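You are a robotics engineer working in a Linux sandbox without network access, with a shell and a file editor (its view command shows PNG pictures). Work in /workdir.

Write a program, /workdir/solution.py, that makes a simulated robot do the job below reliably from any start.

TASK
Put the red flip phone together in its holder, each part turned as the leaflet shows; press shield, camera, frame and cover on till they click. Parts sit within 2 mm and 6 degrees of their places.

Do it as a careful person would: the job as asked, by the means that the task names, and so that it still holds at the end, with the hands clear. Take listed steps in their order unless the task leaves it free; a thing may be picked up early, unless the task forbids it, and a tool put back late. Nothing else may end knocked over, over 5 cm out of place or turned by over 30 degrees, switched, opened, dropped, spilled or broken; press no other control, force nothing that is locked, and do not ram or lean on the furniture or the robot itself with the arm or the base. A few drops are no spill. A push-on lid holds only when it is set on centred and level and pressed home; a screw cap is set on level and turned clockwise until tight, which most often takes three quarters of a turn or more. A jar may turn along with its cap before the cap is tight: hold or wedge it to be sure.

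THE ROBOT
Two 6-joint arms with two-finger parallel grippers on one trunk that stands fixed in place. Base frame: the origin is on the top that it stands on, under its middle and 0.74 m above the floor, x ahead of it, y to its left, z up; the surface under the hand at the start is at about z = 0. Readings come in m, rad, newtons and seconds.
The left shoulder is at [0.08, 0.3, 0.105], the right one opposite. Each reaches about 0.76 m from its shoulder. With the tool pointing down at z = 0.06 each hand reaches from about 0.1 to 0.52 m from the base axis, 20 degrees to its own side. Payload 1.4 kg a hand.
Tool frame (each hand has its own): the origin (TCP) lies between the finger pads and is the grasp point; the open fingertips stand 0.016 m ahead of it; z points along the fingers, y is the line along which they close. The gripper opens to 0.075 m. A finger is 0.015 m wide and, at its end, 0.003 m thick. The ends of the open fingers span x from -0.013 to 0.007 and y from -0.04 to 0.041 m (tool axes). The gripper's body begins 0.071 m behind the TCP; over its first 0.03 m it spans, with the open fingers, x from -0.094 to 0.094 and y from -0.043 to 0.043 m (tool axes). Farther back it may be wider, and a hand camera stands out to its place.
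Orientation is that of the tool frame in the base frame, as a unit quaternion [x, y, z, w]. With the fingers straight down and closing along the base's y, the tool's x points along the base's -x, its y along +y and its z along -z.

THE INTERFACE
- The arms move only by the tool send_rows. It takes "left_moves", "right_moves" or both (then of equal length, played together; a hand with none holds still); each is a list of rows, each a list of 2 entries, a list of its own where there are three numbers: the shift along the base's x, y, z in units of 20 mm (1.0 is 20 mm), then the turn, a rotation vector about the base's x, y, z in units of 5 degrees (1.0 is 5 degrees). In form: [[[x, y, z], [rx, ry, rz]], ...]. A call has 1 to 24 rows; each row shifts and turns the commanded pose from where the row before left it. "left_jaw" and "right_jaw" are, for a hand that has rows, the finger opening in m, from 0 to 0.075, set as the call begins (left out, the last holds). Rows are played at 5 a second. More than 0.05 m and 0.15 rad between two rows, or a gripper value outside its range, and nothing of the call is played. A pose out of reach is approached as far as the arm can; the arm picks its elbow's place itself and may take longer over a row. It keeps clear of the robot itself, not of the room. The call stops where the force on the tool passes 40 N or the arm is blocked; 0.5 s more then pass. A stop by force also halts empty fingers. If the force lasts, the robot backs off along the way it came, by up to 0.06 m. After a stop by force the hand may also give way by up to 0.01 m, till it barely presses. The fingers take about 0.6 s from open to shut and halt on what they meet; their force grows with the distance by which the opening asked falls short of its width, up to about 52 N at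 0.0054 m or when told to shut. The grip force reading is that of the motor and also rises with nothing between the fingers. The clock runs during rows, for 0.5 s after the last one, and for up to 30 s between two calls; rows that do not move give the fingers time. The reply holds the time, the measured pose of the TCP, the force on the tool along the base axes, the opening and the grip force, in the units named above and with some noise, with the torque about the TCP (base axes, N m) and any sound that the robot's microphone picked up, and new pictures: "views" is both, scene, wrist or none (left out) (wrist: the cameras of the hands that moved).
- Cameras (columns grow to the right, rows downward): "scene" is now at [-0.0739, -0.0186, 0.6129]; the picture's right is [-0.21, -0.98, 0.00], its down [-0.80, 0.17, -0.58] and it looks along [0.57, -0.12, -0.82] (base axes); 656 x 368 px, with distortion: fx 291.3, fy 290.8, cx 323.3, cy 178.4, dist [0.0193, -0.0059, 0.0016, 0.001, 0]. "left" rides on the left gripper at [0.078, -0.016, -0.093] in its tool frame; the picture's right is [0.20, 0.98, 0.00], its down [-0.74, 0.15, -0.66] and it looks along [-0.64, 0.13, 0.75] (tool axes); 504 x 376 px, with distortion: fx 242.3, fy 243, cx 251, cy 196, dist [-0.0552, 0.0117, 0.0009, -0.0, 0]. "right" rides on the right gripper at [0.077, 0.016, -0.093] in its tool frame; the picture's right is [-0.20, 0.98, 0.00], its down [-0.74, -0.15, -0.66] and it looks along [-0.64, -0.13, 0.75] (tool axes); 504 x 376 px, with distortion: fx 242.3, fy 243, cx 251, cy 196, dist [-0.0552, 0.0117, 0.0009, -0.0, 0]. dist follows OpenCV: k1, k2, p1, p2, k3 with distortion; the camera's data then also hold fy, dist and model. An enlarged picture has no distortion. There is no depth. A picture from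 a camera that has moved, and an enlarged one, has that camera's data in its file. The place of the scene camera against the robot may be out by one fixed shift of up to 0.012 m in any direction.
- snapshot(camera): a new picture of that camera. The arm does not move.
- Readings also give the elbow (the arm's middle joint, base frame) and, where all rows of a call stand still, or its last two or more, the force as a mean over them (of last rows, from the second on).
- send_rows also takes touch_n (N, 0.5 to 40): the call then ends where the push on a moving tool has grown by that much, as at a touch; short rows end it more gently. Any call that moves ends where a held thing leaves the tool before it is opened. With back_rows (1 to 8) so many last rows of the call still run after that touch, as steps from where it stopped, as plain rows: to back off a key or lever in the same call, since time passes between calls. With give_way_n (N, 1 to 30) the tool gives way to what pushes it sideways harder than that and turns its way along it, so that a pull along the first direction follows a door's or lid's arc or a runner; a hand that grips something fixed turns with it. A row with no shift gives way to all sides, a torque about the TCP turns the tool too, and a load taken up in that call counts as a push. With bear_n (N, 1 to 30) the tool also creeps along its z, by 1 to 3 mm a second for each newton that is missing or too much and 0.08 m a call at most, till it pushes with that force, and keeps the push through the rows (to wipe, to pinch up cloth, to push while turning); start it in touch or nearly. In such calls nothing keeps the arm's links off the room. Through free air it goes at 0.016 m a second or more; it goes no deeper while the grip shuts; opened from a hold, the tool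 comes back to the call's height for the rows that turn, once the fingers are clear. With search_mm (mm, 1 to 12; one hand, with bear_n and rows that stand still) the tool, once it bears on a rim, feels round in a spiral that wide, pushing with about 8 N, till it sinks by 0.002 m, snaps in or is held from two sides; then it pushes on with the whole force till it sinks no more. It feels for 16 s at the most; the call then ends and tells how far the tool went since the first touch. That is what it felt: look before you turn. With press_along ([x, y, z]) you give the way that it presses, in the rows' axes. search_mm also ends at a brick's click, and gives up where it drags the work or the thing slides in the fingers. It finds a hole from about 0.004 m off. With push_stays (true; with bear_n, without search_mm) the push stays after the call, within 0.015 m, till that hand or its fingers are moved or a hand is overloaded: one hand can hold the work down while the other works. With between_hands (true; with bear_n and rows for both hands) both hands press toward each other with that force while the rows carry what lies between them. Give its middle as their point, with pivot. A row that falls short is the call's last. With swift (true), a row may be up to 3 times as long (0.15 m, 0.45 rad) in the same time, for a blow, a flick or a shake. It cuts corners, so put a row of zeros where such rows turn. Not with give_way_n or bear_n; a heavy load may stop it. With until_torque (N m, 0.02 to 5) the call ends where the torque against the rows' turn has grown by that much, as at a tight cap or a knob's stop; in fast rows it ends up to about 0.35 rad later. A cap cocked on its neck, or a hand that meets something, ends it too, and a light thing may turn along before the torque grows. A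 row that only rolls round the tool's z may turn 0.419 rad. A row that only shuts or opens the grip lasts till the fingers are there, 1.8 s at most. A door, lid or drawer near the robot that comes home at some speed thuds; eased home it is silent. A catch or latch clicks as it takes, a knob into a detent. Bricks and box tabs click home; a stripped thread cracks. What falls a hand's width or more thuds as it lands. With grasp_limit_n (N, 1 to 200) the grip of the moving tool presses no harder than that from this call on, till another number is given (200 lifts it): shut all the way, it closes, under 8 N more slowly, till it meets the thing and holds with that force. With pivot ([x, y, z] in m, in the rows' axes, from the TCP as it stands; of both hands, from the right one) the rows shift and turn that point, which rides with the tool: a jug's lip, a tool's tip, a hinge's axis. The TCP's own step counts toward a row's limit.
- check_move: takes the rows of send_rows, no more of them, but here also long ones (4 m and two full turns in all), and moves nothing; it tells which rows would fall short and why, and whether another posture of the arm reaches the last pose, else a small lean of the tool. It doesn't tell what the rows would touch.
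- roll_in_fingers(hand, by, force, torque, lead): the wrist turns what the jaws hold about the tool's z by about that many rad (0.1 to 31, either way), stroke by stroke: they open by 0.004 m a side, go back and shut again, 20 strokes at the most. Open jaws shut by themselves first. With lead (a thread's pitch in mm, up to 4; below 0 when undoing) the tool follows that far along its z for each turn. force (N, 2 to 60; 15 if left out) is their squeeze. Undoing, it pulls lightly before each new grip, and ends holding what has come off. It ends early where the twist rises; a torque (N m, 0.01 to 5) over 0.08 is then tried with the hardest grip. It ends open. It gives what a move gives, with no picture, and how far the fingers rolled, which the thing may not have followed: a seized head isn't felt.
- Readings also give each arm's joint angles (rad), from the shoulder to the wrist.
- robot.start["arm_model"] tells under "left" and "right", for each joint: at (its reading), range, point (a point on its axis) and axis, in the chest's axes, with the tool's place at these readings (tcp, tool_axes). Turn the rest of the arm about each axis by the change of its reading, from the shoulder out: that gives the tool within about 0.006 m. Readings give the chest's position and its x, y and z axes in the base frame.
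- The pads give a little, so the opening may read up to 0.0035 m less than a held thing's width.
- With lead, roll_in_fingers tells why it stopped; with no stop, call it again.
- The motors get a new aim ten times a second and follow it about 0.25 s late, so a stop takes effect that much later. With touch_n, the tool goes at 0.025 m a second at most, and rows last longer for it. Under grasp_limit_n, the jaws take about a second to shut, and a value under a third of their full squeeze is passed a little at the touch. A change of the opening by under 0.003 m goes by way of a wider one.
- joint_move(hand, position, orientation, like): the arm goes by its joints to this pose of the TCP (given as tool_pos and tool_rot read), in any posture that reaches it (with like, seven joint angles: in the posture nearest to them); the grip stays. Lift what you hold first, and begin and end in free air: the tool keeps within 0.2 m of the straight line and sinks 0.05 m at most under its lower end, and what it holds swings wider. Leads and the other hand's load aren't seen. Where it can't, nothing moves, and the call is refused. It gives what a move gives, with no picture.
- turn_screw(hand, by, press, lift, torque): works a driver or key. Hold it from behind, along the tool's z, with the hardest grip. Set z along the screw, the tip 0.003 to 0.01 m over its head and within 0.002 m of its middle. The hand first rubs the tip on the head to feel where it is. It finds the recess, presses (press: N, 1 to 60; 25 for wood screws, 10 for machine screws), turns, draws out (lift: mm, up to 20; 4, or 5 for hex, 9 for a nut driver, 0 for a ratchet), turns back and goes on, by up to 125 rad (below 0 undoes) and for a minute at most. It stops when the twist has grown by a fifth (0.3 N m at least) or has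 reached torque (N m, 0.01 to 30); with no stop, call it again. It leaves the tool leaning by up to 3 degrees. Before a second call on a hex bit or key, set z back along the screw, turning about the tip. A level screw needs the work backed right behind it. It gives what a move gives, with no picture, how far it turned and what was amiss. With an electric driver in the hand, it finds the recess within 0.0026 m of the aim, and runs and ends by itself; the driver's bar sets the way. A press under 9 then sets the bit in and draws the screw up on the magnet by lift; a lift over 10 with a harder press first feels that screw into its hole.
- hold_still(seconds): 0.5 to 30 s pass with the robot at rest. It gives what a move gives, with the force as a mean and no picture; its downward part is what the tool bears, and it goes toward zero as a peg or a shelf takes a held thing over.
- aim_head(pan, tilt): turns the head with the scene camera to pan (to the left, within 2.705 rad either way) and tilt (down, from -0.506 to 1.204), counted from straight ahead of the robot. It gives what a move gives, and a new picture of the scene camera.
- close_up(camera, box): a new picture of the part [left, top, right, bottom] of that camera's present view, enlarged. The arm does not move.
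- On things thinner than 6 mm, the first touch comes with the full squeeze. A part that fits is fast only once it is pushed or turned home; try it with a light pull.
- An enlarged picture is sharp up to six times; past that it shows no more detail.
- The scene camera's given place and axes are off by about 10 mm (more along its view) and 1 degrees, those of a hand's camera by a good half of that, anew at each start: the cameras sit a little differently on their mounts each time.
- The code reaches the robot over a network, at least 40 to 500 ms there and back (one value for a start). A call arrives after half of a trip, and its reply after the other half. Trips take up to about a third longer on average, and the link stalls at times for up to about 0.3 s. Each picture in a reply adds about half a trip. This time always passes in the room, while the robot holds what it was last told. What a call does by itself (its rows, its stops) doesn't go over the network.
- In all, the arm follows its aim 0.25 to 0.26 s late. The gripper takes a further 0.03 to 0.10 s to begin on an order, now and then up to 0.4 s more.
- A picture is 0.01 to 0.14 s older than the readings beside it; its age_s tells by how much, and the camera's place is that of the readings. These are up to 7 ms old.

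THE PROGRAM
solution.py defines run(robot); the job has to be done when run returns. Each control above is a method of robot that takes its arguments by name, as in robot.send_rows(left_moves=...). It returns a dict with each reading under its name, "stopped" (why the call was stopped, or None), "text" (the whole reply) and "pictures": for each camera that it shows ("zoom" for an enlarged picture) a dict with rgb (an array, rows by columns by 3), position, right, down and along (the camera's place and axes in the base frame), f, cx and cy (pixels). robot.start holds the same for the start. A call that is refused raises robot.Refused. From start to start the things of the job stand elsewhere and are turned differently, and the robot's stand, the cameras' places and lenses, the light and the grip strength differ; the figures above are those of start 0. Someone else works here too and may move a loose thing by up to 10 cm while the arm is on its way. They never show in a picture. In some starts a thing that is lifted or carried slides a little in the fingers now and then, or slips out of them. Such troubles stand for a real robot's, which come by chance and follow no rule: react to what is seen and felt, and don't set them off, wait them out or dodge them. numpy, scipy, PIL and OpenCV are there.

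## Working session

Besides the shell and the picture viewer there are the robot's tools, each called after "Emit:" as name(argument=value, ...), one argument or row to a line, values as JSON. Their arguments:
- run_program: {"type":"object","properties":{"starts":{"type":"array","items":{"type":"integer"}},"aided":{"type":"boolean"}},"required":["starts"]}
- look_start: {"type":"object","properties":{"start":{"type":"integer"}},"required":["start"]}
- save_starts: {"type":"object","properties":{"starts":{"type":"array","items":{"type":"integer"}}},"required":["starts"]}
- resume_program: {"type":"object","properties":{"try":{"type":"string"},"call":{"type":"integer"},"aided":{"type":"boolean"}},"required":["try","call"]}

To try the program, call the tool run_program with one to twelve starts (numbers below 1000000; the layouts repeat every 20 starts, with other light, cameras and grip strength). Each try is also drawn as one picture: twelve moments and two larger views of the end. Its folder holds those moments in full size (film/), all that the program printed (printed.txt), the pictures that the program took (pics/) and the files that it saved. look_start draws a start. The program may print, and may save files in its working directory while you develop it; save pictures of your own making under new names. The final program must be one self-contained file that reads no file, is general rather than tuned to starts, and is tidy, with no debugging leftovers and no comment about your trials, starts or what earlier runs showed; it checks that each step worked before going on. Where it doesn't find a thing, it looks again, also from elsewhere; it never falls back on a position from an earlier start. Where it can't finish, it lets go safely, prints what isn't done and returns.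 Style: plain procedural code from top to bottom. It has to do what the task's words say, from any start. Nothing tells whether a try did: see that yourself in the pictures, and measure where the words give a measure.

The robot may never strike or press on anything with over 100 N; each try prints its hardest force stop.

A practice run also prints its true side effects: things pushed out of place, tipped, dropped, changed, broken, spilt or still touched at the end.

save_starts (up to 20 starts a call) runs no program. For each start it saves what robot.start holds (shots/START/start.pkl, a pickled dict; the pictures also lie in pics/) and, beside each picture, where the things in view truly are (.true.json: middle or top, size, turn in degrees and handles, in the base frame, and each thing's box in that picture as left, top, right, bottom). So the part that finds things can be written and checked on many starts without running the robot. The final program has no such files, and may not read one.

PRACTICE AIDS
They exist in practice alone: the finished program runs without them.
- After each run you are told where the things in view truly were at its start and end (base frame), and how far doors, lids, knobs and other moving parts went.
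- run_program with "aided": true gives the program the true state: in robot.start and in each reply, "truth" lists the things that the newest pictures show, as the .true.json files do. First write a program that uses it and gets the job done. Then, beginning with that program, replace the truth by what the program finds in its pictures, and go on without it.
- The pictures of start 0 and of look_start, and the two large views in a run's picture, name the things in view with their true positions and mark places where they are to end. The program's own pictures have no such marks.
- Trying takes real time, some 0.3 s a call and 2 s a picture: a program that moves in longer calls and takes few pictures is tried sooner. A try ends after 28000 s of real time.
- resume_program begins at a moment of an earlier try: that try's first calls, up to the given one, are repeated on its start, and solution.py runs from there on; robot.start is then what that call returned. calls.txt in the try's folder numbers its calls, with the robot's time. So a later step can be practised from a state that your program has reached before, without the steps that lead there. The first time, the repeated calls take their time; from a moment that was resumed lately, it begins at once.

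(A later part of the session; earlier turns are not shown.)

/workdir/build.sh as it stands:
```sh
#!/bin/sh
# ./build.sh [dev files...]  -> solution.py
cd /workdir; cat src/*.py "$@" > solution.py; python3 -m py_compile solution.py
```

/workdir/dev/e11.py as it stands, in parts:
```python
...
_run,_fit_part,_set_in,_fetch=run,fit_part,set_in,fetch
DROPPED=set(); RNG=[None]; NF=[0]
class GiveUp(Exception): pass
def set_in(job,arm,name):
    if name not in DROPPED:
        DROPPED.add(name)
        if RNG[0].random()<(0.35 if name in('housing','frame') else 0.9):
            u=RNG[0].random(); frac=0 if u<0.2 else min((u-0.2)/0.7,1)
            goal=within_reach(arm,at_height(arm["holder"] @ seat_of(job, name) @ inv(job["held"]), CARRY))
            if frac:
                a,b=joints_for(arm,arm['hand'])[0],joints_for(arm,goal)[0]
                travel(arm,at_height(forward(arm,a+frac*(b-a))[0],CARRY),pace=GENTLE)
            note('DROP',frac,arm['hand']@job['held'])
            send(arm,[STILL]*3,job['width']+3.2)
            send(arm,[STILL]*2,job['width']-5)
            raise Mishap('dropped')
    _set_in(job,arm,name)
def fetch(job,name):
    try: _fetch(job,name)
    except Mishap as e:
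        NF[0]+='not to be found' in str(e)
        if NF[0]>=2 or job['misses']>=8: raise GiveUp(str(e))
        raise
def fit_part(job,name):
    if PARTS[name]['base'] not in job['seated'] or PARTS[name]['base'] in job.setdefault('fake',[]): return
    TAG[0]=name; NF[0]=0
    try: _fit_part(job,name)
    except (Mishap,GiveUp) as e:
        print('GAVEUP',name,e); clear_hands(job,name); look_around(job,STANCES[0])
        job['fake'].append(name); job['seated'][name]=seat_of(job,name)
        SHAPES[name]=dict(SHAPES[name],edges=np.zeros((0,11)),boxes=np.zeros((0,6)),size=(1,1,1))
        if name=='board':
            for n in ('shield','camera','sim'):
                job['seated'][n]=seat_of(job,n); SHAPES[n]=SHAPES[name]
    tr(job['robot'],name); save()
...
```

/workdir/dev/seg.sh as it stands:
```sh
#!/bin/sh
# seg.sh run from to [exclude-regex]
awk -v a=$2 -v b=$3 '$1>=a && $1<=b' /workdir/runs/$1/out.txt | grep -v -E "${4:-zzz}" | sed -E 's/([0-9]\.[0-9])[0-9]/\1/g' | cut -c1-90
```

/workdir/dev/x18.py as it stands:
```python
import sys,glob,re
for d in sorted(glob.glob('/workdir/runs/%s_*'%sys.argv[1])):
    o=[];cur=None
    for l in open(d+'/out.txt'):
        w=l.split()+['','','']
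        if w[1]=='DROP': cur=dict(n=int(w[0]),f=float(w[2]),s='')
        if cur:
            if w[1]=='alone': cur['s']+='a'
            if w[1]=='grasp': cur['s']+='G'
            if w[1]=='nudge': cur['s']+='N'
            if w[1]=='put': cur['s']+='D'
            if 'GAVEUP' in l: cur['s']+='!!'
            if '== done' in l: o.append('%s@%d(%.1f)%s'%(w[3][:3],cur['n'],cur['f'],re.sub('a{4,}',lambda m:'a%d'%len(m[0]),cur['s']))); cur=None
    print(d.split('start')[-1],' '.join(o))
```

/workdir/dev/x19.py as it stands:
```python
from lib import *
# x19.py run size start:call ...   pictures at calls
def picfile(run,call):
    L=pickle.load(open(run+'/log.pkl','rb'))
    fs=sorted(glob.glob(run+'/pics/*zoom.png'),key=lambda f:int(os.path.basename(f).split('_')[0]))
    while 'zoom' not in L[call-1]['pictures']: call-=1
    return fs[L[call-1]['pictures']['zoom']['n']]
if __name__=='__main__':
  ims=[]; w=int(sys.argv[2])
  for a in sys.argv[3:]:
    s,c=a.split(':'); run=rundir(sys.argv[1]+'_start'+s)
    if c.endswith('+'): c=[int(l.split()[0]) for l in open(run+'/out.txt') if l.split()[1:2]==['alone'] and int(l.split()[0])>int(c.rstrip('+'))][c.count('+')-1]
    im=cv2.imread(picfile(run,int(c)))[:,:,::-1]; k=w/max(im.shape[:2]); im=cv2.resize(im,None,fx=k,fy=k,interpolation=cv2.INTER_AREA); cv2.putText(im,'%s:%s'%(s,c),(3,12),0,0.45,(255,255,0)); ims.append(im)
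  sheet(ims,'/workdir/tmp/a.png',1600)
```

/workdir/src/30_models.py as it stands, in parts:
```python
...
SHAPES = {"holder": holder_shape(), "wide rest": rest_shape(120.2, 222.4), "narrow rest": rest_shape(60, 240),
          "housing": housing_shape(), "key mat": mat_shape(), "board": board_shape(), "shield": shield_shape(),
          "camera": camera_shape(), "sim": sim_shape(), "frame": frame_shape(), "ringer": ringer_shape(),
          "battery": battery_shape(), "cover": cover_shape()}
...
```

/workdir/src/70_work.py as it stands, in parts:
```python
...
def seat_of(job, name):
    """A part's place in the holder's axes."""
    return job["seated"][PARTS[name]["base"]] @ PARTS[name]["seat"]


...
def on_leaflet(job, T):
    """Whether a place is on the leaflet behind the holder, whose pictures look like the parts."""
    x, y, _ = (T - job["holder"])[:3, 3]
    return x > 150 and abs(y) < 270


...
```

```bash
cd /workdir && python3 - <<'EOF'
s=open('dev/e11.py').read()
s=s.replace("DROPPED=set()","DROPPED=[]").replace("""    if name not in DROPPED:
        DROPPED.add(name)
        if RNG[0].random()<(0.35 if name in('housing','frame') else 0.9):
            u=RNG[0].random(); frac=0 if u<0.2 else min((u-0.2)/0.7,1)""","""    if DROPPED.count(name)<1+(name in('key mat','board','battery','cover')):
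        DROPPED.append(name)
        if RNG[0].random()<(1 if name in('key mat','board','battery','cover') else 0.4):
            frac=min(0.1+RNG[0].random()*0.95,1)""")
s=s.replace("job['misses']>=8","job['misses']>=12").replace("NF[0]>=2","NF[0]>=1")
s=s.replace("    TAG[0]=name; NF[0]=0\n","    TAG[0]=name; NF[0]=0\n    if name=='battery' and 'board' in job['fake']:\n        job['seated'][name]=seat_of(job,name); SHAPES[name]=SHAPES['board']; return\n")
open('dev/e11.py','w').write(s)
EOF
./build.sh dev/rec.py dev/e11.py
```

```text
(no output)
```

Emit:
run_program(
  starts=[212,213,214,215,216,217,218,219,225,226,228,229],
)

```text
start 212: the program ran to its end; ended at 1859 s after 1053 calls; force stops 0; side effects: none; picture: runs/044_start212/film.png
truly, at the start (base frame, m): flip phone housing middle [0.245, 0.123, 0.007], turned -10.0 degrees; key mat middle [0.398, 0.154, 0.015], turned -100.0 degrees; circuit board middle [0.411, 0.233, 0.015], turned -100.0 degrees; sim card middle [0.463, -0.175, 0.013], turned -89.0 degrees; ringer middle [0.463, -0.225, 0.015], turned -89.0 degrees; flat battery middle [0.464, -0.284, 0.016], turned -89.0 degrees; shield can middle [0.462, -0.082, 0.014], turned -89.0 degrees; camera module middle [0.462, -0.13, 0.016], turned -89.0 degrees; middle frame middle [0.252, -0.299, 0.005], turned 2.0 degrees; battery cover middle [0.425, 0.316, 0.015], turned -100.0 degrees; wide parts rest middle [0.411, 0.233, 0.007], turned -100.0 degrees; narrow parts rest middle [0.463, -0.186, 0.007], turned -89.0 degrees; case hood middle [0.41, 0.565, 0.04], turned -90.0 degrees; leaflet middle [0.612, 0.037, 0.133], turned -91.0 degrees; contact plate middle [0.35, 0.685, 0.007], turned -90.0 degrees
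truly, at the end (base frame, m): flip phone housing middle [0.373, 0.03, 0.017], turned -90.0 degrees; key mat middle [0.356, 0.03, 0.02], turned -89.0 degrees; circuit board middle [0.37, 0.03, 0.024], turned -90.0 degrees; ringer middle [0.405, 0.04, 0.028], turned -90.0 degrees; flat battery middle [0.35, 0.03, 0.027], turned 90.0 degrees; middle frame middle [0.37, 0.03, 0.026], turned -90.0 degrees; battery cover middle [0.379, 0.07, 0.02], turned -92.0 degrees; wide parts rest middle [0.411, 0.232, 0.007], turned -100.0 degrees; case hood middle [0.41, 0.565, 0.04], turned -90.0 degrees; narrow parts rest middle [0.463, -0.186, 0.007], turned -89.0 degrees; usb board middle [0.46, 0.675, 0.02], turned -90.0 degrees; board rest middle [0.46, 0.675, 0.007], turned -90.0 degrees
GAVEUP cover the cover could not be fitted

start 213: the program ran to its end; ended at 1522 s after 1046 calls; force stops 0; side effects: none; picture: runs/044_start213/film.png
truly, at the start (base frame, m): flip phone housing middle [0.288, -0.138, 0.007], turned -70.0 degrees; key mat middle [0.305, 0.186, 0.015], turned -84.0 degrees; circuit board middle [0.296, 0.266, 0.015], turned -84.0 degrees; sim card middle [0.425, -0.191, 0.013], turned -90.0 degrees; ringer middle [0.426, -0.241, 0.015], turned -90.0 degrees; flat battery middle [0.426, -0.3, 0.016], turned -90.0 degrees; shield can middle [0.424, -0.098, 0.014], turned -90.0 degrees; camera module middle [0.425, -0.146, 0.016], turned -90.0 degrees; middle frame middle [0.214, 0.041, 0.005], turned -162.0 degrees; battery cover middle [0.287, 0.349, 0.015], turned -84.0 degrees; narrow parts rest middle [0.425, -0.202, 0.007], turned -90.0 degrees; wide parts rest middle [0.296, 0.266, 0.007], turned -84.0 degrees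; case hood middle [0.41, 0.565, 0.04], turned -90.0 degrees; leaflet middle [0.622, 0.016, 0.133], turned -89.0 degrees; contact plate middle [0.35, 0.685, 0.007], turned -90.0 degrees
truly, at the end (base frame, m): flip phone housing middle [0.373, 0.029, 0.017], turned -90.0 degrees; circuit board middle [0.37, 0.03, 0.024], turned -90.0 degrees; sim card middle [0.394, -0.044, 0.0], turned 154.0 degrees; camera module middle [0.41, 0.017, 0.026], turned -90.0 degrees; middle frame middle [0.371, 0.03, 0.026], turned -90.0 degrees; battery cover middle [0.371, 0.03, 0.03], turned -90.0 degrees; wide parts rest middle [0.296, 0.266, 0.007], turned -84.0 degrees; narrow parts rest middle [0.426, -0.204, 0.007], turned -90.0 degrees; case hood middle [0.41, 0.565, 0.04], turned -90.0 degrees; contact plate middle [0.35, 0.685, 0.007], turned -90.0 degrees; usb board middle [0.46, 0.675, 0.02], turned -90.0 degrees; board rest middle [0.46, 0.675, 0.007], turned -90.0 degrees
GAVEUP sim the sim is not to be found within reach

start 214: the program ran to its end; ended at 2054 s after 1469 calls; force stops 0; side effects: none; picture: runs/044_start214/film.png
truly, at the start (base frame, m): flip phone housing middle [0.285, -0.026, 0.007], turned 179.0 degrees; key mat middle [0.382, 0.223, 0.015], turned -54.0 degrees; circuit board middle [0.334, 0.288, 0.015], turned -54.0 degrees; sim card middle [0.439, -0.135, 0.013], turned -83.0 degrees; ringer middle [0.445, -0.184, 0.015], turned -83.0 degrees; flat battery middle [0.453, -0.243, 0.016], turned -83.0 degrees; shield can middle [0.427, -0.042, 0.014], turned -83.0 degrees; camera module middle [0.433, -0.09, 0.016], turned -83.0 degrees; middle frame middle [0.276, -0.203, 0.005], turned 103.0 degrees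; battery cover middle [0.285, 0.355, 0.015], turned -54.0 degrees; wide parts rest middle [0.334, 0.288, 0.007], turned -54.0 degrees; narrow parts rest middle [0.44, -0.146, 0.007], turned -83.0 degrees; leaflet middle [0.614, 0.068, 0.133], turned -88.0 degrees; case hood middle [0.41, 0.615, 0.04], turned -90.0 degrees; usb board middle [0.46, 0.725, 0.02], turned -90.0 degrees; board rest middle [0.46, 0.725, 0.007], turned -90.0 degrees
truly, at the end (base frame, m): flip phone housing middle [0.373, 0.08, 0.017], turned -90.0 degrees; key mat middle [0.356, 0.081, 0.02], turned -90.0 degrees; circuit board middle [0.37, 0.081, 0.024], turned -90.0 degrees; flat battery middle [0.35, 0.08, 0.027], turned -90.0 degrees; middle frame middle [0.37, 0.08, 0.026], turned -90.0 degrees; battery cover middle [0.373, 0.114, 0.023], turned -97.0 degrees; wide parts rest middle [0.335, 0.288, 0.007], turned -54.0 degrees; narrow parts rest middle [0.441, -0.147, 0.007], turned -83.0 degrees; case hood middle [0.41, 0.615, 0.04], turned -90.0 degrees; leaflet middle [0.614, 0.068, 0.133], turned -88.0 degrees
GAVEUP cover the cover could not be fitted

start 215: the program ran to its end; ended at 1295 s after 726 calls; force stops 0; side effects: none; picture: runs/044_start215/film.png
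truly, at the start (base frame, m): flip phone housing middle [0.297, -0.131, 0.007], turned 100.0 degrees; key mat middle [0.365, 0.23, 0.015], turned -101.0 degrees; circuit board middle [0.381, 0.309, 0.015], turned -101.0 degrees; sim card middle [0.466, -0.099, 0.013], turned -89.0 degrees; ringer middle [0.466, -0.149, 0.015], turned -89.0 degrees; flat battery middle [0.466, -0.208, 0.016], turned -89.0 degrees; shield can middle [0.465, -0.006, 0.014], turned -89.0 degrees; camera module middle [0.465, -0.054, 0.016], turned -89.0 degrees; middle frame middle [0.188, 0.012, 0.005], turned -60.0 degrees; battery cover middle [0.397, 0.391, 0.015], turned -101.0 degrees; wide parts rest middle [0.381, 0.309, 0.007], turned -101.0 degrees; narrow parts rest middle [0.466, -0.11, 0.007], turned -89.0 degrees; leaflet middle [0.616, 0.143, 0.133], turned -88.0 degrees; case hood middle [0.41, 0.615, 0.04], turned -90.0 degrees; usb board middle [0.46, 0.725, 0.02], turned -90.0 degrees
truly, at the end (base frame, m): flip phone housing middle [0.373, 0.079, 0.017], turned -90.0 degrees; key mat middle [0.357, 0.079, 0.02], turned -90.0 degrees; circuit board middle [0.385, 0.139, 0.008], turned -91.0 degrees; sim card middle [0.466, -0.099, 0.013], turned -89.0 degrees; flat battery middle [0.466, -0.208, 0.016], turned -89.0 degrees; shield can middle [0.465, -0.006, 0.014], turned -89.0 degrees; middle frame middle [0.371, 0.079, 0.026], turned -90.0 degrees; battery cover middle [0.371, 0.08, 0.03], turned -90.0 degrees; wide parts rest middle [0.381, 0.309, 0.007], turned -101.0 degrees; case hood middle [0.41, 0.615, 0.04], turned -90.0 degrees; narrow parts rest middle [0.466, -0.11, 0.007], turned -89.0 degrees; leaflet middle [0.616, 0.143, 0.133], turned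 -88.0 degrees; usb board middle [0.46, 0.725, 0.02], turned -90.0 degrees; board rest middle [0.46, 0.725, 0.007], turned -90.0 degrees
GAVEUP board the fingers have not shut on the board

start 216: the program ran to its end; ended at 1711 s after 1106 calls; force stops 0; side effects: none; picture: runs/044_start216/film.png
truly, at the start (base frame, m): flip phone housing middle [0.465, -0.303, 0.007], turned 94.0 degrees; key mat middle [0.288, 0.212, 0.015], turned -69.0 degrees; circuit board middle [0.259, 0.287, 0.015], turned -69.0 degrees; sim card middle [0.389, -0.104, 0.013], turned -95.0 degrees; ringer middle [0.385, -0.154, 0.015], turned -95.0 degrees; flat battery middle [0.379, -0.213, 0.016], turned -95.0 degrees; shield can middle [0.398, -0.012, 0.014], turned -95.0 degrees; middle frame middle [0.206, -0.039, 0.005], turned -159.0 degrees; battery cover middle [0.229, 0.365, 0.015], turned -69.0 degrees; wide parts rest middle [0.259, 0.287, 0.007], turned -69.0 degrees; narrow parts rest middle [0.388, -0.115, 0.007], turned -95.0 degrees; leaflet middle [0.579, 0.08, 0.133], turned -90.0 degrees; case hood middle [0.36, 0.615, 0.04], turned -90.0 degrees; usb board middle [0.41, 0.725, 0.02], turned -90.0 degrees; board rest middle [0.41, 0.725, 0.007], turned -90.0 degrees
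truly, at the end (base frame, m): flip phone housing middle [0.323, 0.08, 0.017], turned -90.0 degrees; camera module middle [0.361, 0.067, 0.026], turned -90.0 degrees; middle frame middle [0.32, 0.08, 0.026], turned -90.0 degrees; battery cover middle [0.32, 0.08, 0.03], turned -89.0 degrees; wide parts rest middle [0.259, 0.287, 0.007], turned -69.0 degrees; case hood middle [0.36, 0.615, 0.04], turned -90.0 degrees; narrow parts rest middle [0.389, -0.116, 0.007], turned -95.0 degrees; leaflet middle [0.579, 0.08, 0.133], turned -90.0 degrees

start 217: the program ran to its end; ended at 2272 s after 1221 calls; force stops 0; side effects: none; picture: runs/044_start217/film.png
truly, at the start (base frame, m): flip phone housing middle [0.192, 0.085, 0.007], turned -34.0 degrees; key mat middle [0.432, 0.208, 0.015], turned -85.0 degrees; circuit board middle [0.425, 0.287, 0.015], turned -85.0 degrees; sim card middle [0.454, -0.109, 0.013], turned -92.0 degrees; ringer middle [0.452, -0.159, 0.015], turned -92.0 degrees; flat battery middle [0.451, -0.218, 0.016], turned -92.0 degrees; shield can middle [0.457, -0.016, 0.014], turned -92.0 degrees; camera module middle [0.455, -0.064, 0.016], turned -92.0 degrees; middle frame middle [0.28, -0.061, 0.005], turned -120.0 degrees; battery cover middle [0.418, 0.371, 0.015], turned -85.0 degrees; wide parts rest middle [0.425, 0.287, 0.007], turned -85.0 degrees; narrow parts rest middle [0.454, -0.12, 0.007], turned -92.0 degrees; leaflet middle [0.622, 0.095, 0.133], turned -91.0 degrees; case hood middle [0.41, 0.615, 0.04], turned -90.0 degrees
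truly, at the end (base frame, m): flip phone housing middle [0.373, 0.08, 0.017], turned -90.0 degrees; key mat middle [0.356, 0.08, 0.02], turned -90.0 degrees; circuit board middle [0.37, 0.08, 0.024], turned -90.0 degrees; ringer middle [0.468, -0.085, 0.006], turned 69.0 degrees; shield can middle [0.425, 0.004, 0.004], turned 85.0 degrees; camera module middle [0.41, 0.067, 0.026], turned -91.0 degrees; middle frame middle [0.37, 0.08, 0.026], turned -90.0 degrees; battery cover middle [0.37, 0.08, 0.03], turned -90.0 degrees; wide parts rest middle [0.425, 0.295, 0.007], turned -86.0 degrees; case hood middle [0.41, 0.615, 0.04], turned -90.0 degrees; narrow parts rest middle [0.454, -0.12, 0.007], turned -92.0 degrees; usb board middle [0.46, 0.725, 0.02], turned -90.0 degrees; leaflet middle [0.622, 0.095, 0.133], turned -91.0 degrees
GAVEUP shield the shield is not to be found within reach
GAVEUP ringer the ringer is not to be found within reach

start 218: the program ran to its end; ended at 1250 s after 770 calls; force stops 0; side effects: none; picture: runs/044_start218/film.png
truly, at the start (base frame, m): flip phone housing middle [0.196, -0.033, 0.007], turned 33.0 degrees; key mat middle [0.344, 0.211, 0.015], turned -64.0 degrees; circuit board middle [0.309, 0.283, 0.015], turned -64.0 degrees; sim card middle [0.412, -0.096, 0.013], turned -87.0 degrees; ringer middle [0.415, -0.146, 0.015], turned -87.0 degrees; flat battery middle [0.418, -0.204, 0.016], turned -87.0 degrees; shield can middle [0.408, -0.003, 0.014], turned -87.0 degrees; middle frame middle [0.294, -0.236, 0.005], turned -21.0 degrees; battery cover middle [0.271, 0.358, 0.015], turned -64.0 degrees; wide parts rest middle [0.309, 0.283, 0.007], turned -64.0 degrees; narrow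 parts rest middle [0.413, -0.107, 0.007], turned -87.0 degrees; leaflet middle [0.569, 0.039, 0.133], turned -90.0 degrees; case hood middle [0.36, 0.615, 0.04], turned -90.0 degrees; usb board middle [0.41, 0.725, 0.02], turned -90.0 degrees; board rest middle [0.41, 0.725, 0.007], turned -90.0 degrees
truly, at the end (base frame, m): flip phone housing middle [0.323, 0.08, 0.017], turned -90.0 degrees; key mat middle [0.307, 0.08, 0.02], turned -90.0 degrees; circuit board middle [0.331, 0.169, 0.009], turned -88.0 degrees; sim card middle [0.412, -0.096, 0.013], turned -87.0 degrees; flat battery middle [0.418, -0.204, 0.016], turned -87.0 degrees; shield can middle [0.408, -0.003, 0.014], turned -87.0 degrees; camera module middle [0.41, -0.051, 0.016], turned -87.0 degrees; middle frame middle [0.32, 0.08, 0.026], turned -90.0 degrees; battery cover middle [0.32, 0.08, 0.03], turned -90.0 degrees; wide parts rest middle [0.308, 0.284, 0.007], turned -64.0 degrees; case hood middle [0.36, 0.615, 0.04], turned -90.0 degrees; narrow parts rest middle [0.413, -0.107, 0.007], turned -87.0 degrees; leaflet middle [0.569, 0.039, 0.133], turned -90.0 degrees
GAVEUP board the fingers have not shut on the board

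start 219: the program ran to its end; ended at 1284 s after 853 calls; force stops 0; side effects: none; picture: runs/044_start219/film.png
truly, at the start (base frame, m): flip phone housing middle [0.265, -0.316, 0.007], turned 76.0 degrees; key mat middle [0.272, 0.093, 0.015], turned -72.0 degrees; circuit board middle [0.247, 0.169, 0.015], turned -72.0 degrees; sim card middle [0.414, -0.256, 0.013], turned -90.0 degrees; ringer middle [0.414, -0.306, 0.015], turned -90.0 degrees; flat battery middle [0.415, -0.365, 0.016], turned -90.0 degrees; shield can middle [0.413, -0.163, 0.014], turned -90.0 degrees; camera module middle [0.414, -0.211, 0.016], turned -90.0 degrees; middle frame middle [0.228, -0.189, 0.005], turned -176.0 degrees; battery cover middle [0.222, 0.249, 0.015], turned -72.0 degrees; narrow parts rest middle [0.414, -0.267, 0.007], turned -90.0 degrees; case hood middle [0.36, 0.465, 0.04], turned -90.0 degrees; wide parts rest middle [0.247, 0.169, 0.007], turned -72.0 degrees; leaflet middle [0.571, -0.058, 0.133], turned -89.0 degrees; usb board middle [0.41, 0.575, 0.02], turned -90.0 degrees; board rest middle [0.41, 0.575, 0.007], turned -90.0 degrees
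truly, at the end (base frame, m): flip phone housing middle [0.323, -0.07, 0.017], turned -90.0 degrees; circuit board middle [0.32, -0.069, 0.024], turned -90.0 degrees; camera module middle [0.36, -0.082, 0.026], turned -91.0 degrees; middle frame middle [0.321, -0.07, 0.026], turned -90.0 degrees; battery cover middle [0.321, -0.07, 0.03], turned -90.0 degrees; case hood middle [0.36, 0.465, 0.04], turned -90.0 degrees; narrow parts rest middle [0.414, -0.267, 0.007], turned -90.0 degrees; wide parts rest middle [0.247, 0.169, 0.007], turned -72.0 degrees; contact plate middle [0.3, 0.585, 0.007], turned -90.0 degrees; usb board middle [0.41, 0.575, 0.02], turned -90.0 degrees; board rest middle [0.41, 0.575, 0.007], turned -90.0 degrees; leaflet middle [0.571, -0.058, 0.133], turned -89.0 degrees

start 225: the program ran to its end; ended at 1245 s after 813 calls; force stops 0; side effects: none; picture: runs/044_start225/film.png
truly, at the start (base frame, m): flip phone housing middle [0.201, 0.073, 0.007], turned -92.0 degrees; key mat middle [0.359, 0.13, 0.015], turned -94.0 degrees; circuit board middle [0.364, 0.21, 0.015], turned -94.0 degrees; sim card middle [0.402, -0.22, 0.013], turned -89.0 degrees; ringer middle [0.402, -0.27, 0.015], turned -89.0 degrees; flat battery middle [0.403, -0.329, 0.016], turned -89.0 degrees; shield can middle [0.401, -0.127, 0.014], turned -89.0 degrees; camera module middle [0.401, -0.175, 0.016], turned -89.0 degrees; middle frame middle [0.273, -0.26, 0.005], turned 89.0 degrees; battery cover middle [0.37, 0.294, 0.015], turned -94.0 degrees; narrow parts rest middle [0.402, -0.231, 0.007], turned -89.0 degrees; wide parts rest middle [0.364, 0.21, 0.007], turned -94.0 degrees; case hood middle [0.36, 0.515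, 0.04], turned -90.0 degrees; leaflet middle [0.568, 0.001, 0.133], turned -89.0 degrees; usb board middle [0.41, 0.625, 0.02], turned -90.0 degrees; board rest middle [0.41, 0.625, 0.007], turned -90.0 degrees
truly, at the end (base frame, m): flip phone housing middle [0.323, -0.021, 0.017], turned -90.0 degrees; key mat middle [0.32, 0.062, 0.005], turned -144.0 degrees; circuit board middle [0.32, -0.021, 0.024], turned -90.0 degrees; sim card middle [0.39, -0.072, 0.0], turned 127.0 degrees; camera module middle [0.36, -0.034, 0.026], turned -91.0 degrees; middle frame middle [0.321, -0.02, 0.026], turned -90.0 degrees; battery cover middle [0.321, -0.02, 0.03], turned -90.0 degrees; case hood middle [0.36, 0.515, 0.04], turned -90.0 degrees; wide parts rest middle [0.364, 0.21, 0.007], turned -94.0 degrees; narrow parts rest middle [0.402, -0.231, 0.007], turned -89.0 degrees; usb board middle [0.41, 0.625, 0.02], turned -90.0 degrees; board rest middle [0.41, 0.625, 0.007], turned -90.0 degrees
GAVEUP key mat the key mat is not to be found within reach
GAVEUP sim the sim is not to be found within reach

start 226: the program ran to its end; ended at 1094 s after 741 calls; force stops 0; side effects: none; picture: runs/044_start226/film.png
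truly, at the start (base frame, m): flip phone housing middle [0.146, 0.069, 0.007], turned 121.0 degrees; key mat middle [0.349, 0.199, 0.015], turned -82.0 degrees; circuit board middle [0.338, 0.278, 0.015], turned -82.0 degrees; sim card middle [0.383, -0.115, 0.013], turned -85.0 degrees; ringer middle [0.388, -0.164, 0.015], turned -85.0 degrees; flat battery middle [0.393, -0.223, 0.016], turned -85.0 degrees; shield can middle [0.374, -0.022, 0.014], turned -85.0 degrees; middle frame middle [0.276, -0.074, 0.005], turned 176.0 degrees; battery cover middle [0.326, 0.361, 0.015], turned -82.0 degrees; wide parts rest middle [0.338, 0.278, 0.007], turned -82.0 degrees; narrow parts rest middle [0.384, -0.125, 0.007], turned -85.0 degrees; leaflet middle [0.569, 0.059, 0.133], turned -92.0 degrees; case hood middle [0.36, 0.615, 0.04], turned -90.0 degrees; usb board middle [0.41, 0.725, 0.02], turned -90.0 degrees; board rest middle [0.41, 0.725, 0.007], turned -90.0 degrees
truly, at the end (base frame, m): flip phone housing middle [0.323, 0.08, 0.017], turned -90.0 degrees; key mat middle [0.307, 0.08, 0.02], turned -90.0 degrees; circuit board middle [0.341, 0.234, 0.006], turned -75.0 degrees; sim card middle [0.383, -0.115, 0.013], turned -85.0 degrees; flat battery middle [0.393, -0.223, 0.016], turned -85.0 degrees; shield can middle [0.374, -0.022, 0.014], turned -85.0 degrees; middle frame middle [0.32, 0.08, 0.026], turned -89.0 degrees; battery cover middle [0.32, 0.08, 0.03], turned -89.0 degrees; wide parts rest middle [0.337, 0.275, 0.007], turned -82.0 degrees; case hood middle [0.36, 0.615, 0.04], turned -90.0 degrees; narrow parts rest middle [0.384, -0.125, 0.007], turned -85.0 degrees; usb board middle [0.41, 0.725, 0.02], turned -90.0 degrees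; leaflet middle [0.569, 0.059, 0.133], turned -92.0 degrees
GAVEUP board the fingers do not get round the board

start 228: the program ran to its end; ended at 1953 s after 1248 calls; force stops 0; side effects: none; picture: runs/044_start228/film.png
truly, at the start (base frame, m): flip phone housing middle [0.224, -0.007, 0.007], turned -28.0 degrees; key mat middle [0.226, 0.202, 0.015], turned -123.0 degrees; circuit board middle [0.269, 0.269, 0.015], turned -123.0 degrees; sim card middle [0.409, -0.127, 0.013], turned -110.0 degrees; ringer middle [0.392, -0.173, 0.015], turned -110.0 degrees; flat battery middle [0.372, -0.229, 0.016], turned -110.0 degrees; shield can middle [0.441, -0.039, 0.014], turned -110.0 degrees; camera module middle [0.424, -0.084, 0.016], turned -110.0 degrees; middle frame middle [0.258, -0.23, 0.005], turned 63.0 degrees; battery cover middle [0.315, 0.34, 0.015], turned -123.0 degrees; wide parts rest middle [0.269, 0.269, 0.007], turned -123.0 degrees; narrow parts rest middle [0.405, -0.137, 0.007], turned -110.0 degrees; leaflet middle [0.615, 0.11, 0.133], turned -89.0 degrees; case hood middle [0.41, 0.615, 0.04], turned -90.0 degrees
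truly, at the end (base frame, m): flip phone housing middle [0.373, 0.079, 0.017], turned -90.0 degrees; camera module middle [0.41, 0.067, 0.027], turned -92.0 degrees; middle frame middle [0.371, 0.08, 0.026], turned -90.0 degrees; battery cover middle [0.371, 0.08, 0.03], turned -90.0 degrees; wide parts rest middle [0.269, 0.269, 0.007], turned -123.0 degrees; narrow parts rest middle [0.405, -0.137, 0.007], turned -110.0 degrees; case hood middle [0.41, 0.615, 0.04], turned -90.0 degrees; leaflet middle [0.615, 0.11, 0.133], turned -89.0 degrees; usb board middle [0.46, 0.725, 0.02], turned -90.0 degrees; board rest middle [0.46, 0.725, 0.007], turned -90.0 degrees

start 229: the program ran to its end; ended at 1133 s after 768 calls; force stops 0; side effects: none; picture: runs/044_start229/film.png
truly, at the start (base frame, m): flip phone housing middle [0.228, -0.077, 0.007], turned -72.0 degrees; key mat middle [0.368, 0.145, 0.015], turned -64.0 degrees; circuit board middle [0.332, 0.217, 0.015], turned -64.0 degrees; sim card middle [0.434, -0.24, 0.013], turned -100.0 degrees; ringer middle [0.425, -0.289, 0.015], turned -100.0 degrees; flat battery middle [0.414, -0.347, 0.016], turned -100.0 degrees; shield can middle [0.451, -0.148, 0.014], turned -100.0 degrees; camera module middle [0.442, -0.195, 0.016], turned -100.0 degrees; middle frame middle [0.249, -0.214, 0.005], turned -104.0 degrees; battery cover middle [0.295, 0.292, 0.015], turned -64.0 degrees; narrow parts rest middle [0.432, -0.25, 0.007], turned -100.0 degrees; wide parts rest middle [0.332, 0.217, 0.007], turned -64.0 degrees; case hood middle [0.41, 0.515, 0.04], turned -90.0 degrees; leaflet middle [0.617, -0.047, 0.133], turned -90.0 degrees; contact plate middle [0.35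, 0.635, 0.007], turned -90.0 degrees
truly, at the end (base frame, m): flip phone housing middle [0.373, -0.021, 0.017], turned -90.0 degrees; key mat middle [0.356, -0.021, 0.02], turned -90.0 degrees; circuit board middle [0.371, -0.02, 0.024], turned -90.0 degrees; camera module middle [0.411, -0.033, 0.026], turned -91.0 degrees; middle frame middle [0.371, -0.02, 0.026], turned -90.0 degrees; battery cover middle [0.371, -0.02, 0.03], turned -90.0 degrees; wide parts rest middle [0.332, 0.216, 0.007], turned -64.0 degrees; case hood middle [0.41, 0.515, 0.04], turned -90.0 degrees; narrow parts rest middle [0.431, -0.252, 0.007], turned -100.0 degrees; contact plate middle [0.35, 0.635, 0.007], turned -90.0 degrees; usb board middle [0.46, 0.625, 0.02], turned -90.0 degrees; board rest middle [0.46, 0.625, 0.007], turned -90.0 degrees
```

```bash
cd /workdir/dev && sed -i "s/if w\[1\]=='DROP': cur=dict(n=int(w\[0\]),f=float(w\[2\]),s='')/if w[1]=='DROP' and cur: cur['s']+='|%s:'%w[0]\n        elif w[1]=='DROP': cur=dict(n=int(w[0]),f=float(w[2]),s='')/" x18.py && python3 x18.py 044 | sed 's/aG/G/g'
```

```text
212 key@115(0.5)GDG|160:G boa@221(0.2)GGGG|298:G shi@379(0.3)G bat@752(0.8)G|768:aGDa5GG cov@948(0.9)!!
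213 key@101(0.6)GGGDG|179:G boa@240(0.7)G|262:G cam@392(0.4)GGGDG sim@550(0.7)a5!! fra@625(0.3)G bat@747(0.9)GG|789:G cov@922(0.1)G|944:G
214 key@98(0.8)GDG|151:G boa@225(0.8)GG|274:G sim@913(1.0)NN rin@1074(0.4)G bat@1144(0.6)GDG|1202:GGGDG cov@1348(0.5)G|1372:!!
215 key@139(0.5)GGGDG|218:G boa@285(0.8)GGGGGGGGGGGG!! cov@649(0.3)G|665:G
216 key@131(0.8)GDGDG|233:GDG boa@318(0.8)GGGGGGGG|467:GGN rin@791(0.3)GG bat@879(0.8)GGGDG|961:G cov@1029(0.6)G|1047:G
217 hou@74(0.6)G key@129(0.7)G|151:GG boa@244(0.5)GGGGGGGG|394:GGGGGGGDG shi@656(0.5)a6!! rin@957(0.2)aaa!! bat@1018(0.7)G|1044:G cov@1117(0.7)GG|1155:G
218 key@104(0.2)GDG|143:NGG boa@253(0.6)GGGGGGGGGGGG!! cov@627(0.3)G|645:GGG
219 hou@114(0.9)G key@169(0.3)GGGDG|249:NN boa@323(0.4)G|344:G cam@458(0.9)G bat@667(0.3)GDG|715:G cov@771(0.7)G|792:G
225 key@92(0.7)a4!! boa@150(0.5)G|172:G shi@251(0.8)G bat@607(1.0)NN cov@669(0.6)G|685:GGGGG
226 hou@80(0.3)G key@131(0.8)G|165:G boa@244(0.3)GGGGGGGGGGGG!! fra@454(1.0)NN cov@605(0.7)G|623:GG
228 key@95(0.2)G|113:G boa@172(0.7)GGGGGGGaG|336:G sim@745(1.0)GNNN fra@896(0.9)GGG bat@1098(0.5)G|1114:G cov@1183(0.7)G|1204:N
229 key@99(0.4)G|119:G boa@196(0.8)G|218:G shi@296(0.8)G bat@595(0.5)G|613:G cov@682(0.2)G|698:G
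```

```bash
cd /workdir/dev && python3 x19.py 044 400 212:768+ 212:768++ 212:768++++++++ 212:965 214:1390 215:285+++ 216:318+++ 217:244+++ 218:253+++ 225:92+ 226:244+++ 228:172+++; sh seg.sh 044_start212 768 1000 ' rest |raw|pick|touch| set |slid|lead'|head -42
```

```text
768 DROP 0.2 [393.4 -25.6 57.4 | 1.0 4.5 -4.1]
770 PRINT battery: dropped
772 PRINT battery: the battery is not in the hand as it was
780 result 0.2 [0.4 -3.6 -2.9 | 4.2 9.8 3.8] 5.5
786 result 0.3 [-0.6 2.7 -0.5 | -3.6 12.5 -2.9] 4.2
789 alone 0.6 [373.6 30.7 -32.2 | 2.2 31.7 6.2]
790 closer 0.5 [373.3 31.1 -32.6 | 1.5 30.8 6.7]
800 alone 0.6 [398.0 -72.5 0.9 | 0.7 -0.0 -159.1]
801 closer 0.7 [397.7 -72.5 1.2 | 0.6 -0.1 -159.1]
801 grasp right 0.0 [4.0 -0.0 0.5 | 5.6 -0.0 179.9]
809 shut 33.1 [4.4 1.2 0.9 | 4.9 -0.7 179.7] -0.1 Fz2 s0.7
811 put down 0.0 [341.8 -116.1 1.2 | 0.0 0.0 -45.0]
829 alone 0.6 [345.8 -122.1 -1.1 | -0.0 4.6 -45.2]
830 closer 0.6 [345.6 -121.9 -0.8 | 0.5 4.7 -45.0]
841 alone 0.6 [337.6 -111.9 -1.1 | -3.6 0.8 134.6]
842 closer 0.6 [337.5 -112.2 -0.8 | -3.8 0.9 134.5]
844 alone 0.6 [435.8 -88.7 44.1 | -47.3 43.6 155.9]
845 closer 0.4 [437.5 -89.1 41.9 | -47.7 26.7 164.3]
858 alone 0.6 [337.7 -111.9 -1.7 | -3.2 0.6 134.8]
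859 closer 0.6 [337.4 -112.3 -1.6 | -3.5 0.1 134.4]
873 alone 0.6 [338.8 -112.0 -1.3 | -3.5 0.5 134.5]
874 closer 0.6 [338.5 -112.1 -1.3 | -3.6 0.0 134.1]
874 grasp right 0.0 [-4.0 0.0 0.5 | 0.0 -8.6 0.0]
882 shut 33.4 [-4.0 -0.0 1.4 | -0.1 -8.2 -0.8] -0.4 Fz4 s0.6
913 result 0.4 [1.0 0.0 -1.4 | 3.7 0.0 0.1] 1.0
919 result 0.4 [0.9 -0.0 -1.4 | 3.5 0.1 0.1] 0.9
922 alone 0.8 [357.0 29.8 22.9 | -0.1 4.1 4.8]
923 closer 0.7 [358.1 30.5 21.2 | 0.1 2.0 4.9]
923 grasp left 0.0 [-4.0 0.0 0.5 | 0.0 -6.0 0.0]
928 PRINT battery: the fingers do not get round the battery
937 result 0.5 [0.5 0.2 -0.3 | 0.4 0.5 -0.1] 0.5
937 == done battery wall 2286 cpu 211 sim 1719.9
939 grasp left 0.0 [-4.0 0.0 -1.2 | 0.0 -4.0 0.0]
945 shut 51.6 [-5.4 -0.0 -3.1 | -0.0 -3.8 -0.4] -2.2 Fz1 s0.9
948 DROP 0.9 [386.7 53.5 62.5 | -1.4 0.4 3.8]
950 PRINT cover: dropped
955 PRINT cover: the holder is not in sight
960 PRINT cover: the holder is not in sight
965 PRINT cover: the holder is not in sight
970 PRINT cover: the holder is not in sight
975 PRINT cover: the holder is not in sight
980 PRINT cover: the holder is not in sight
```

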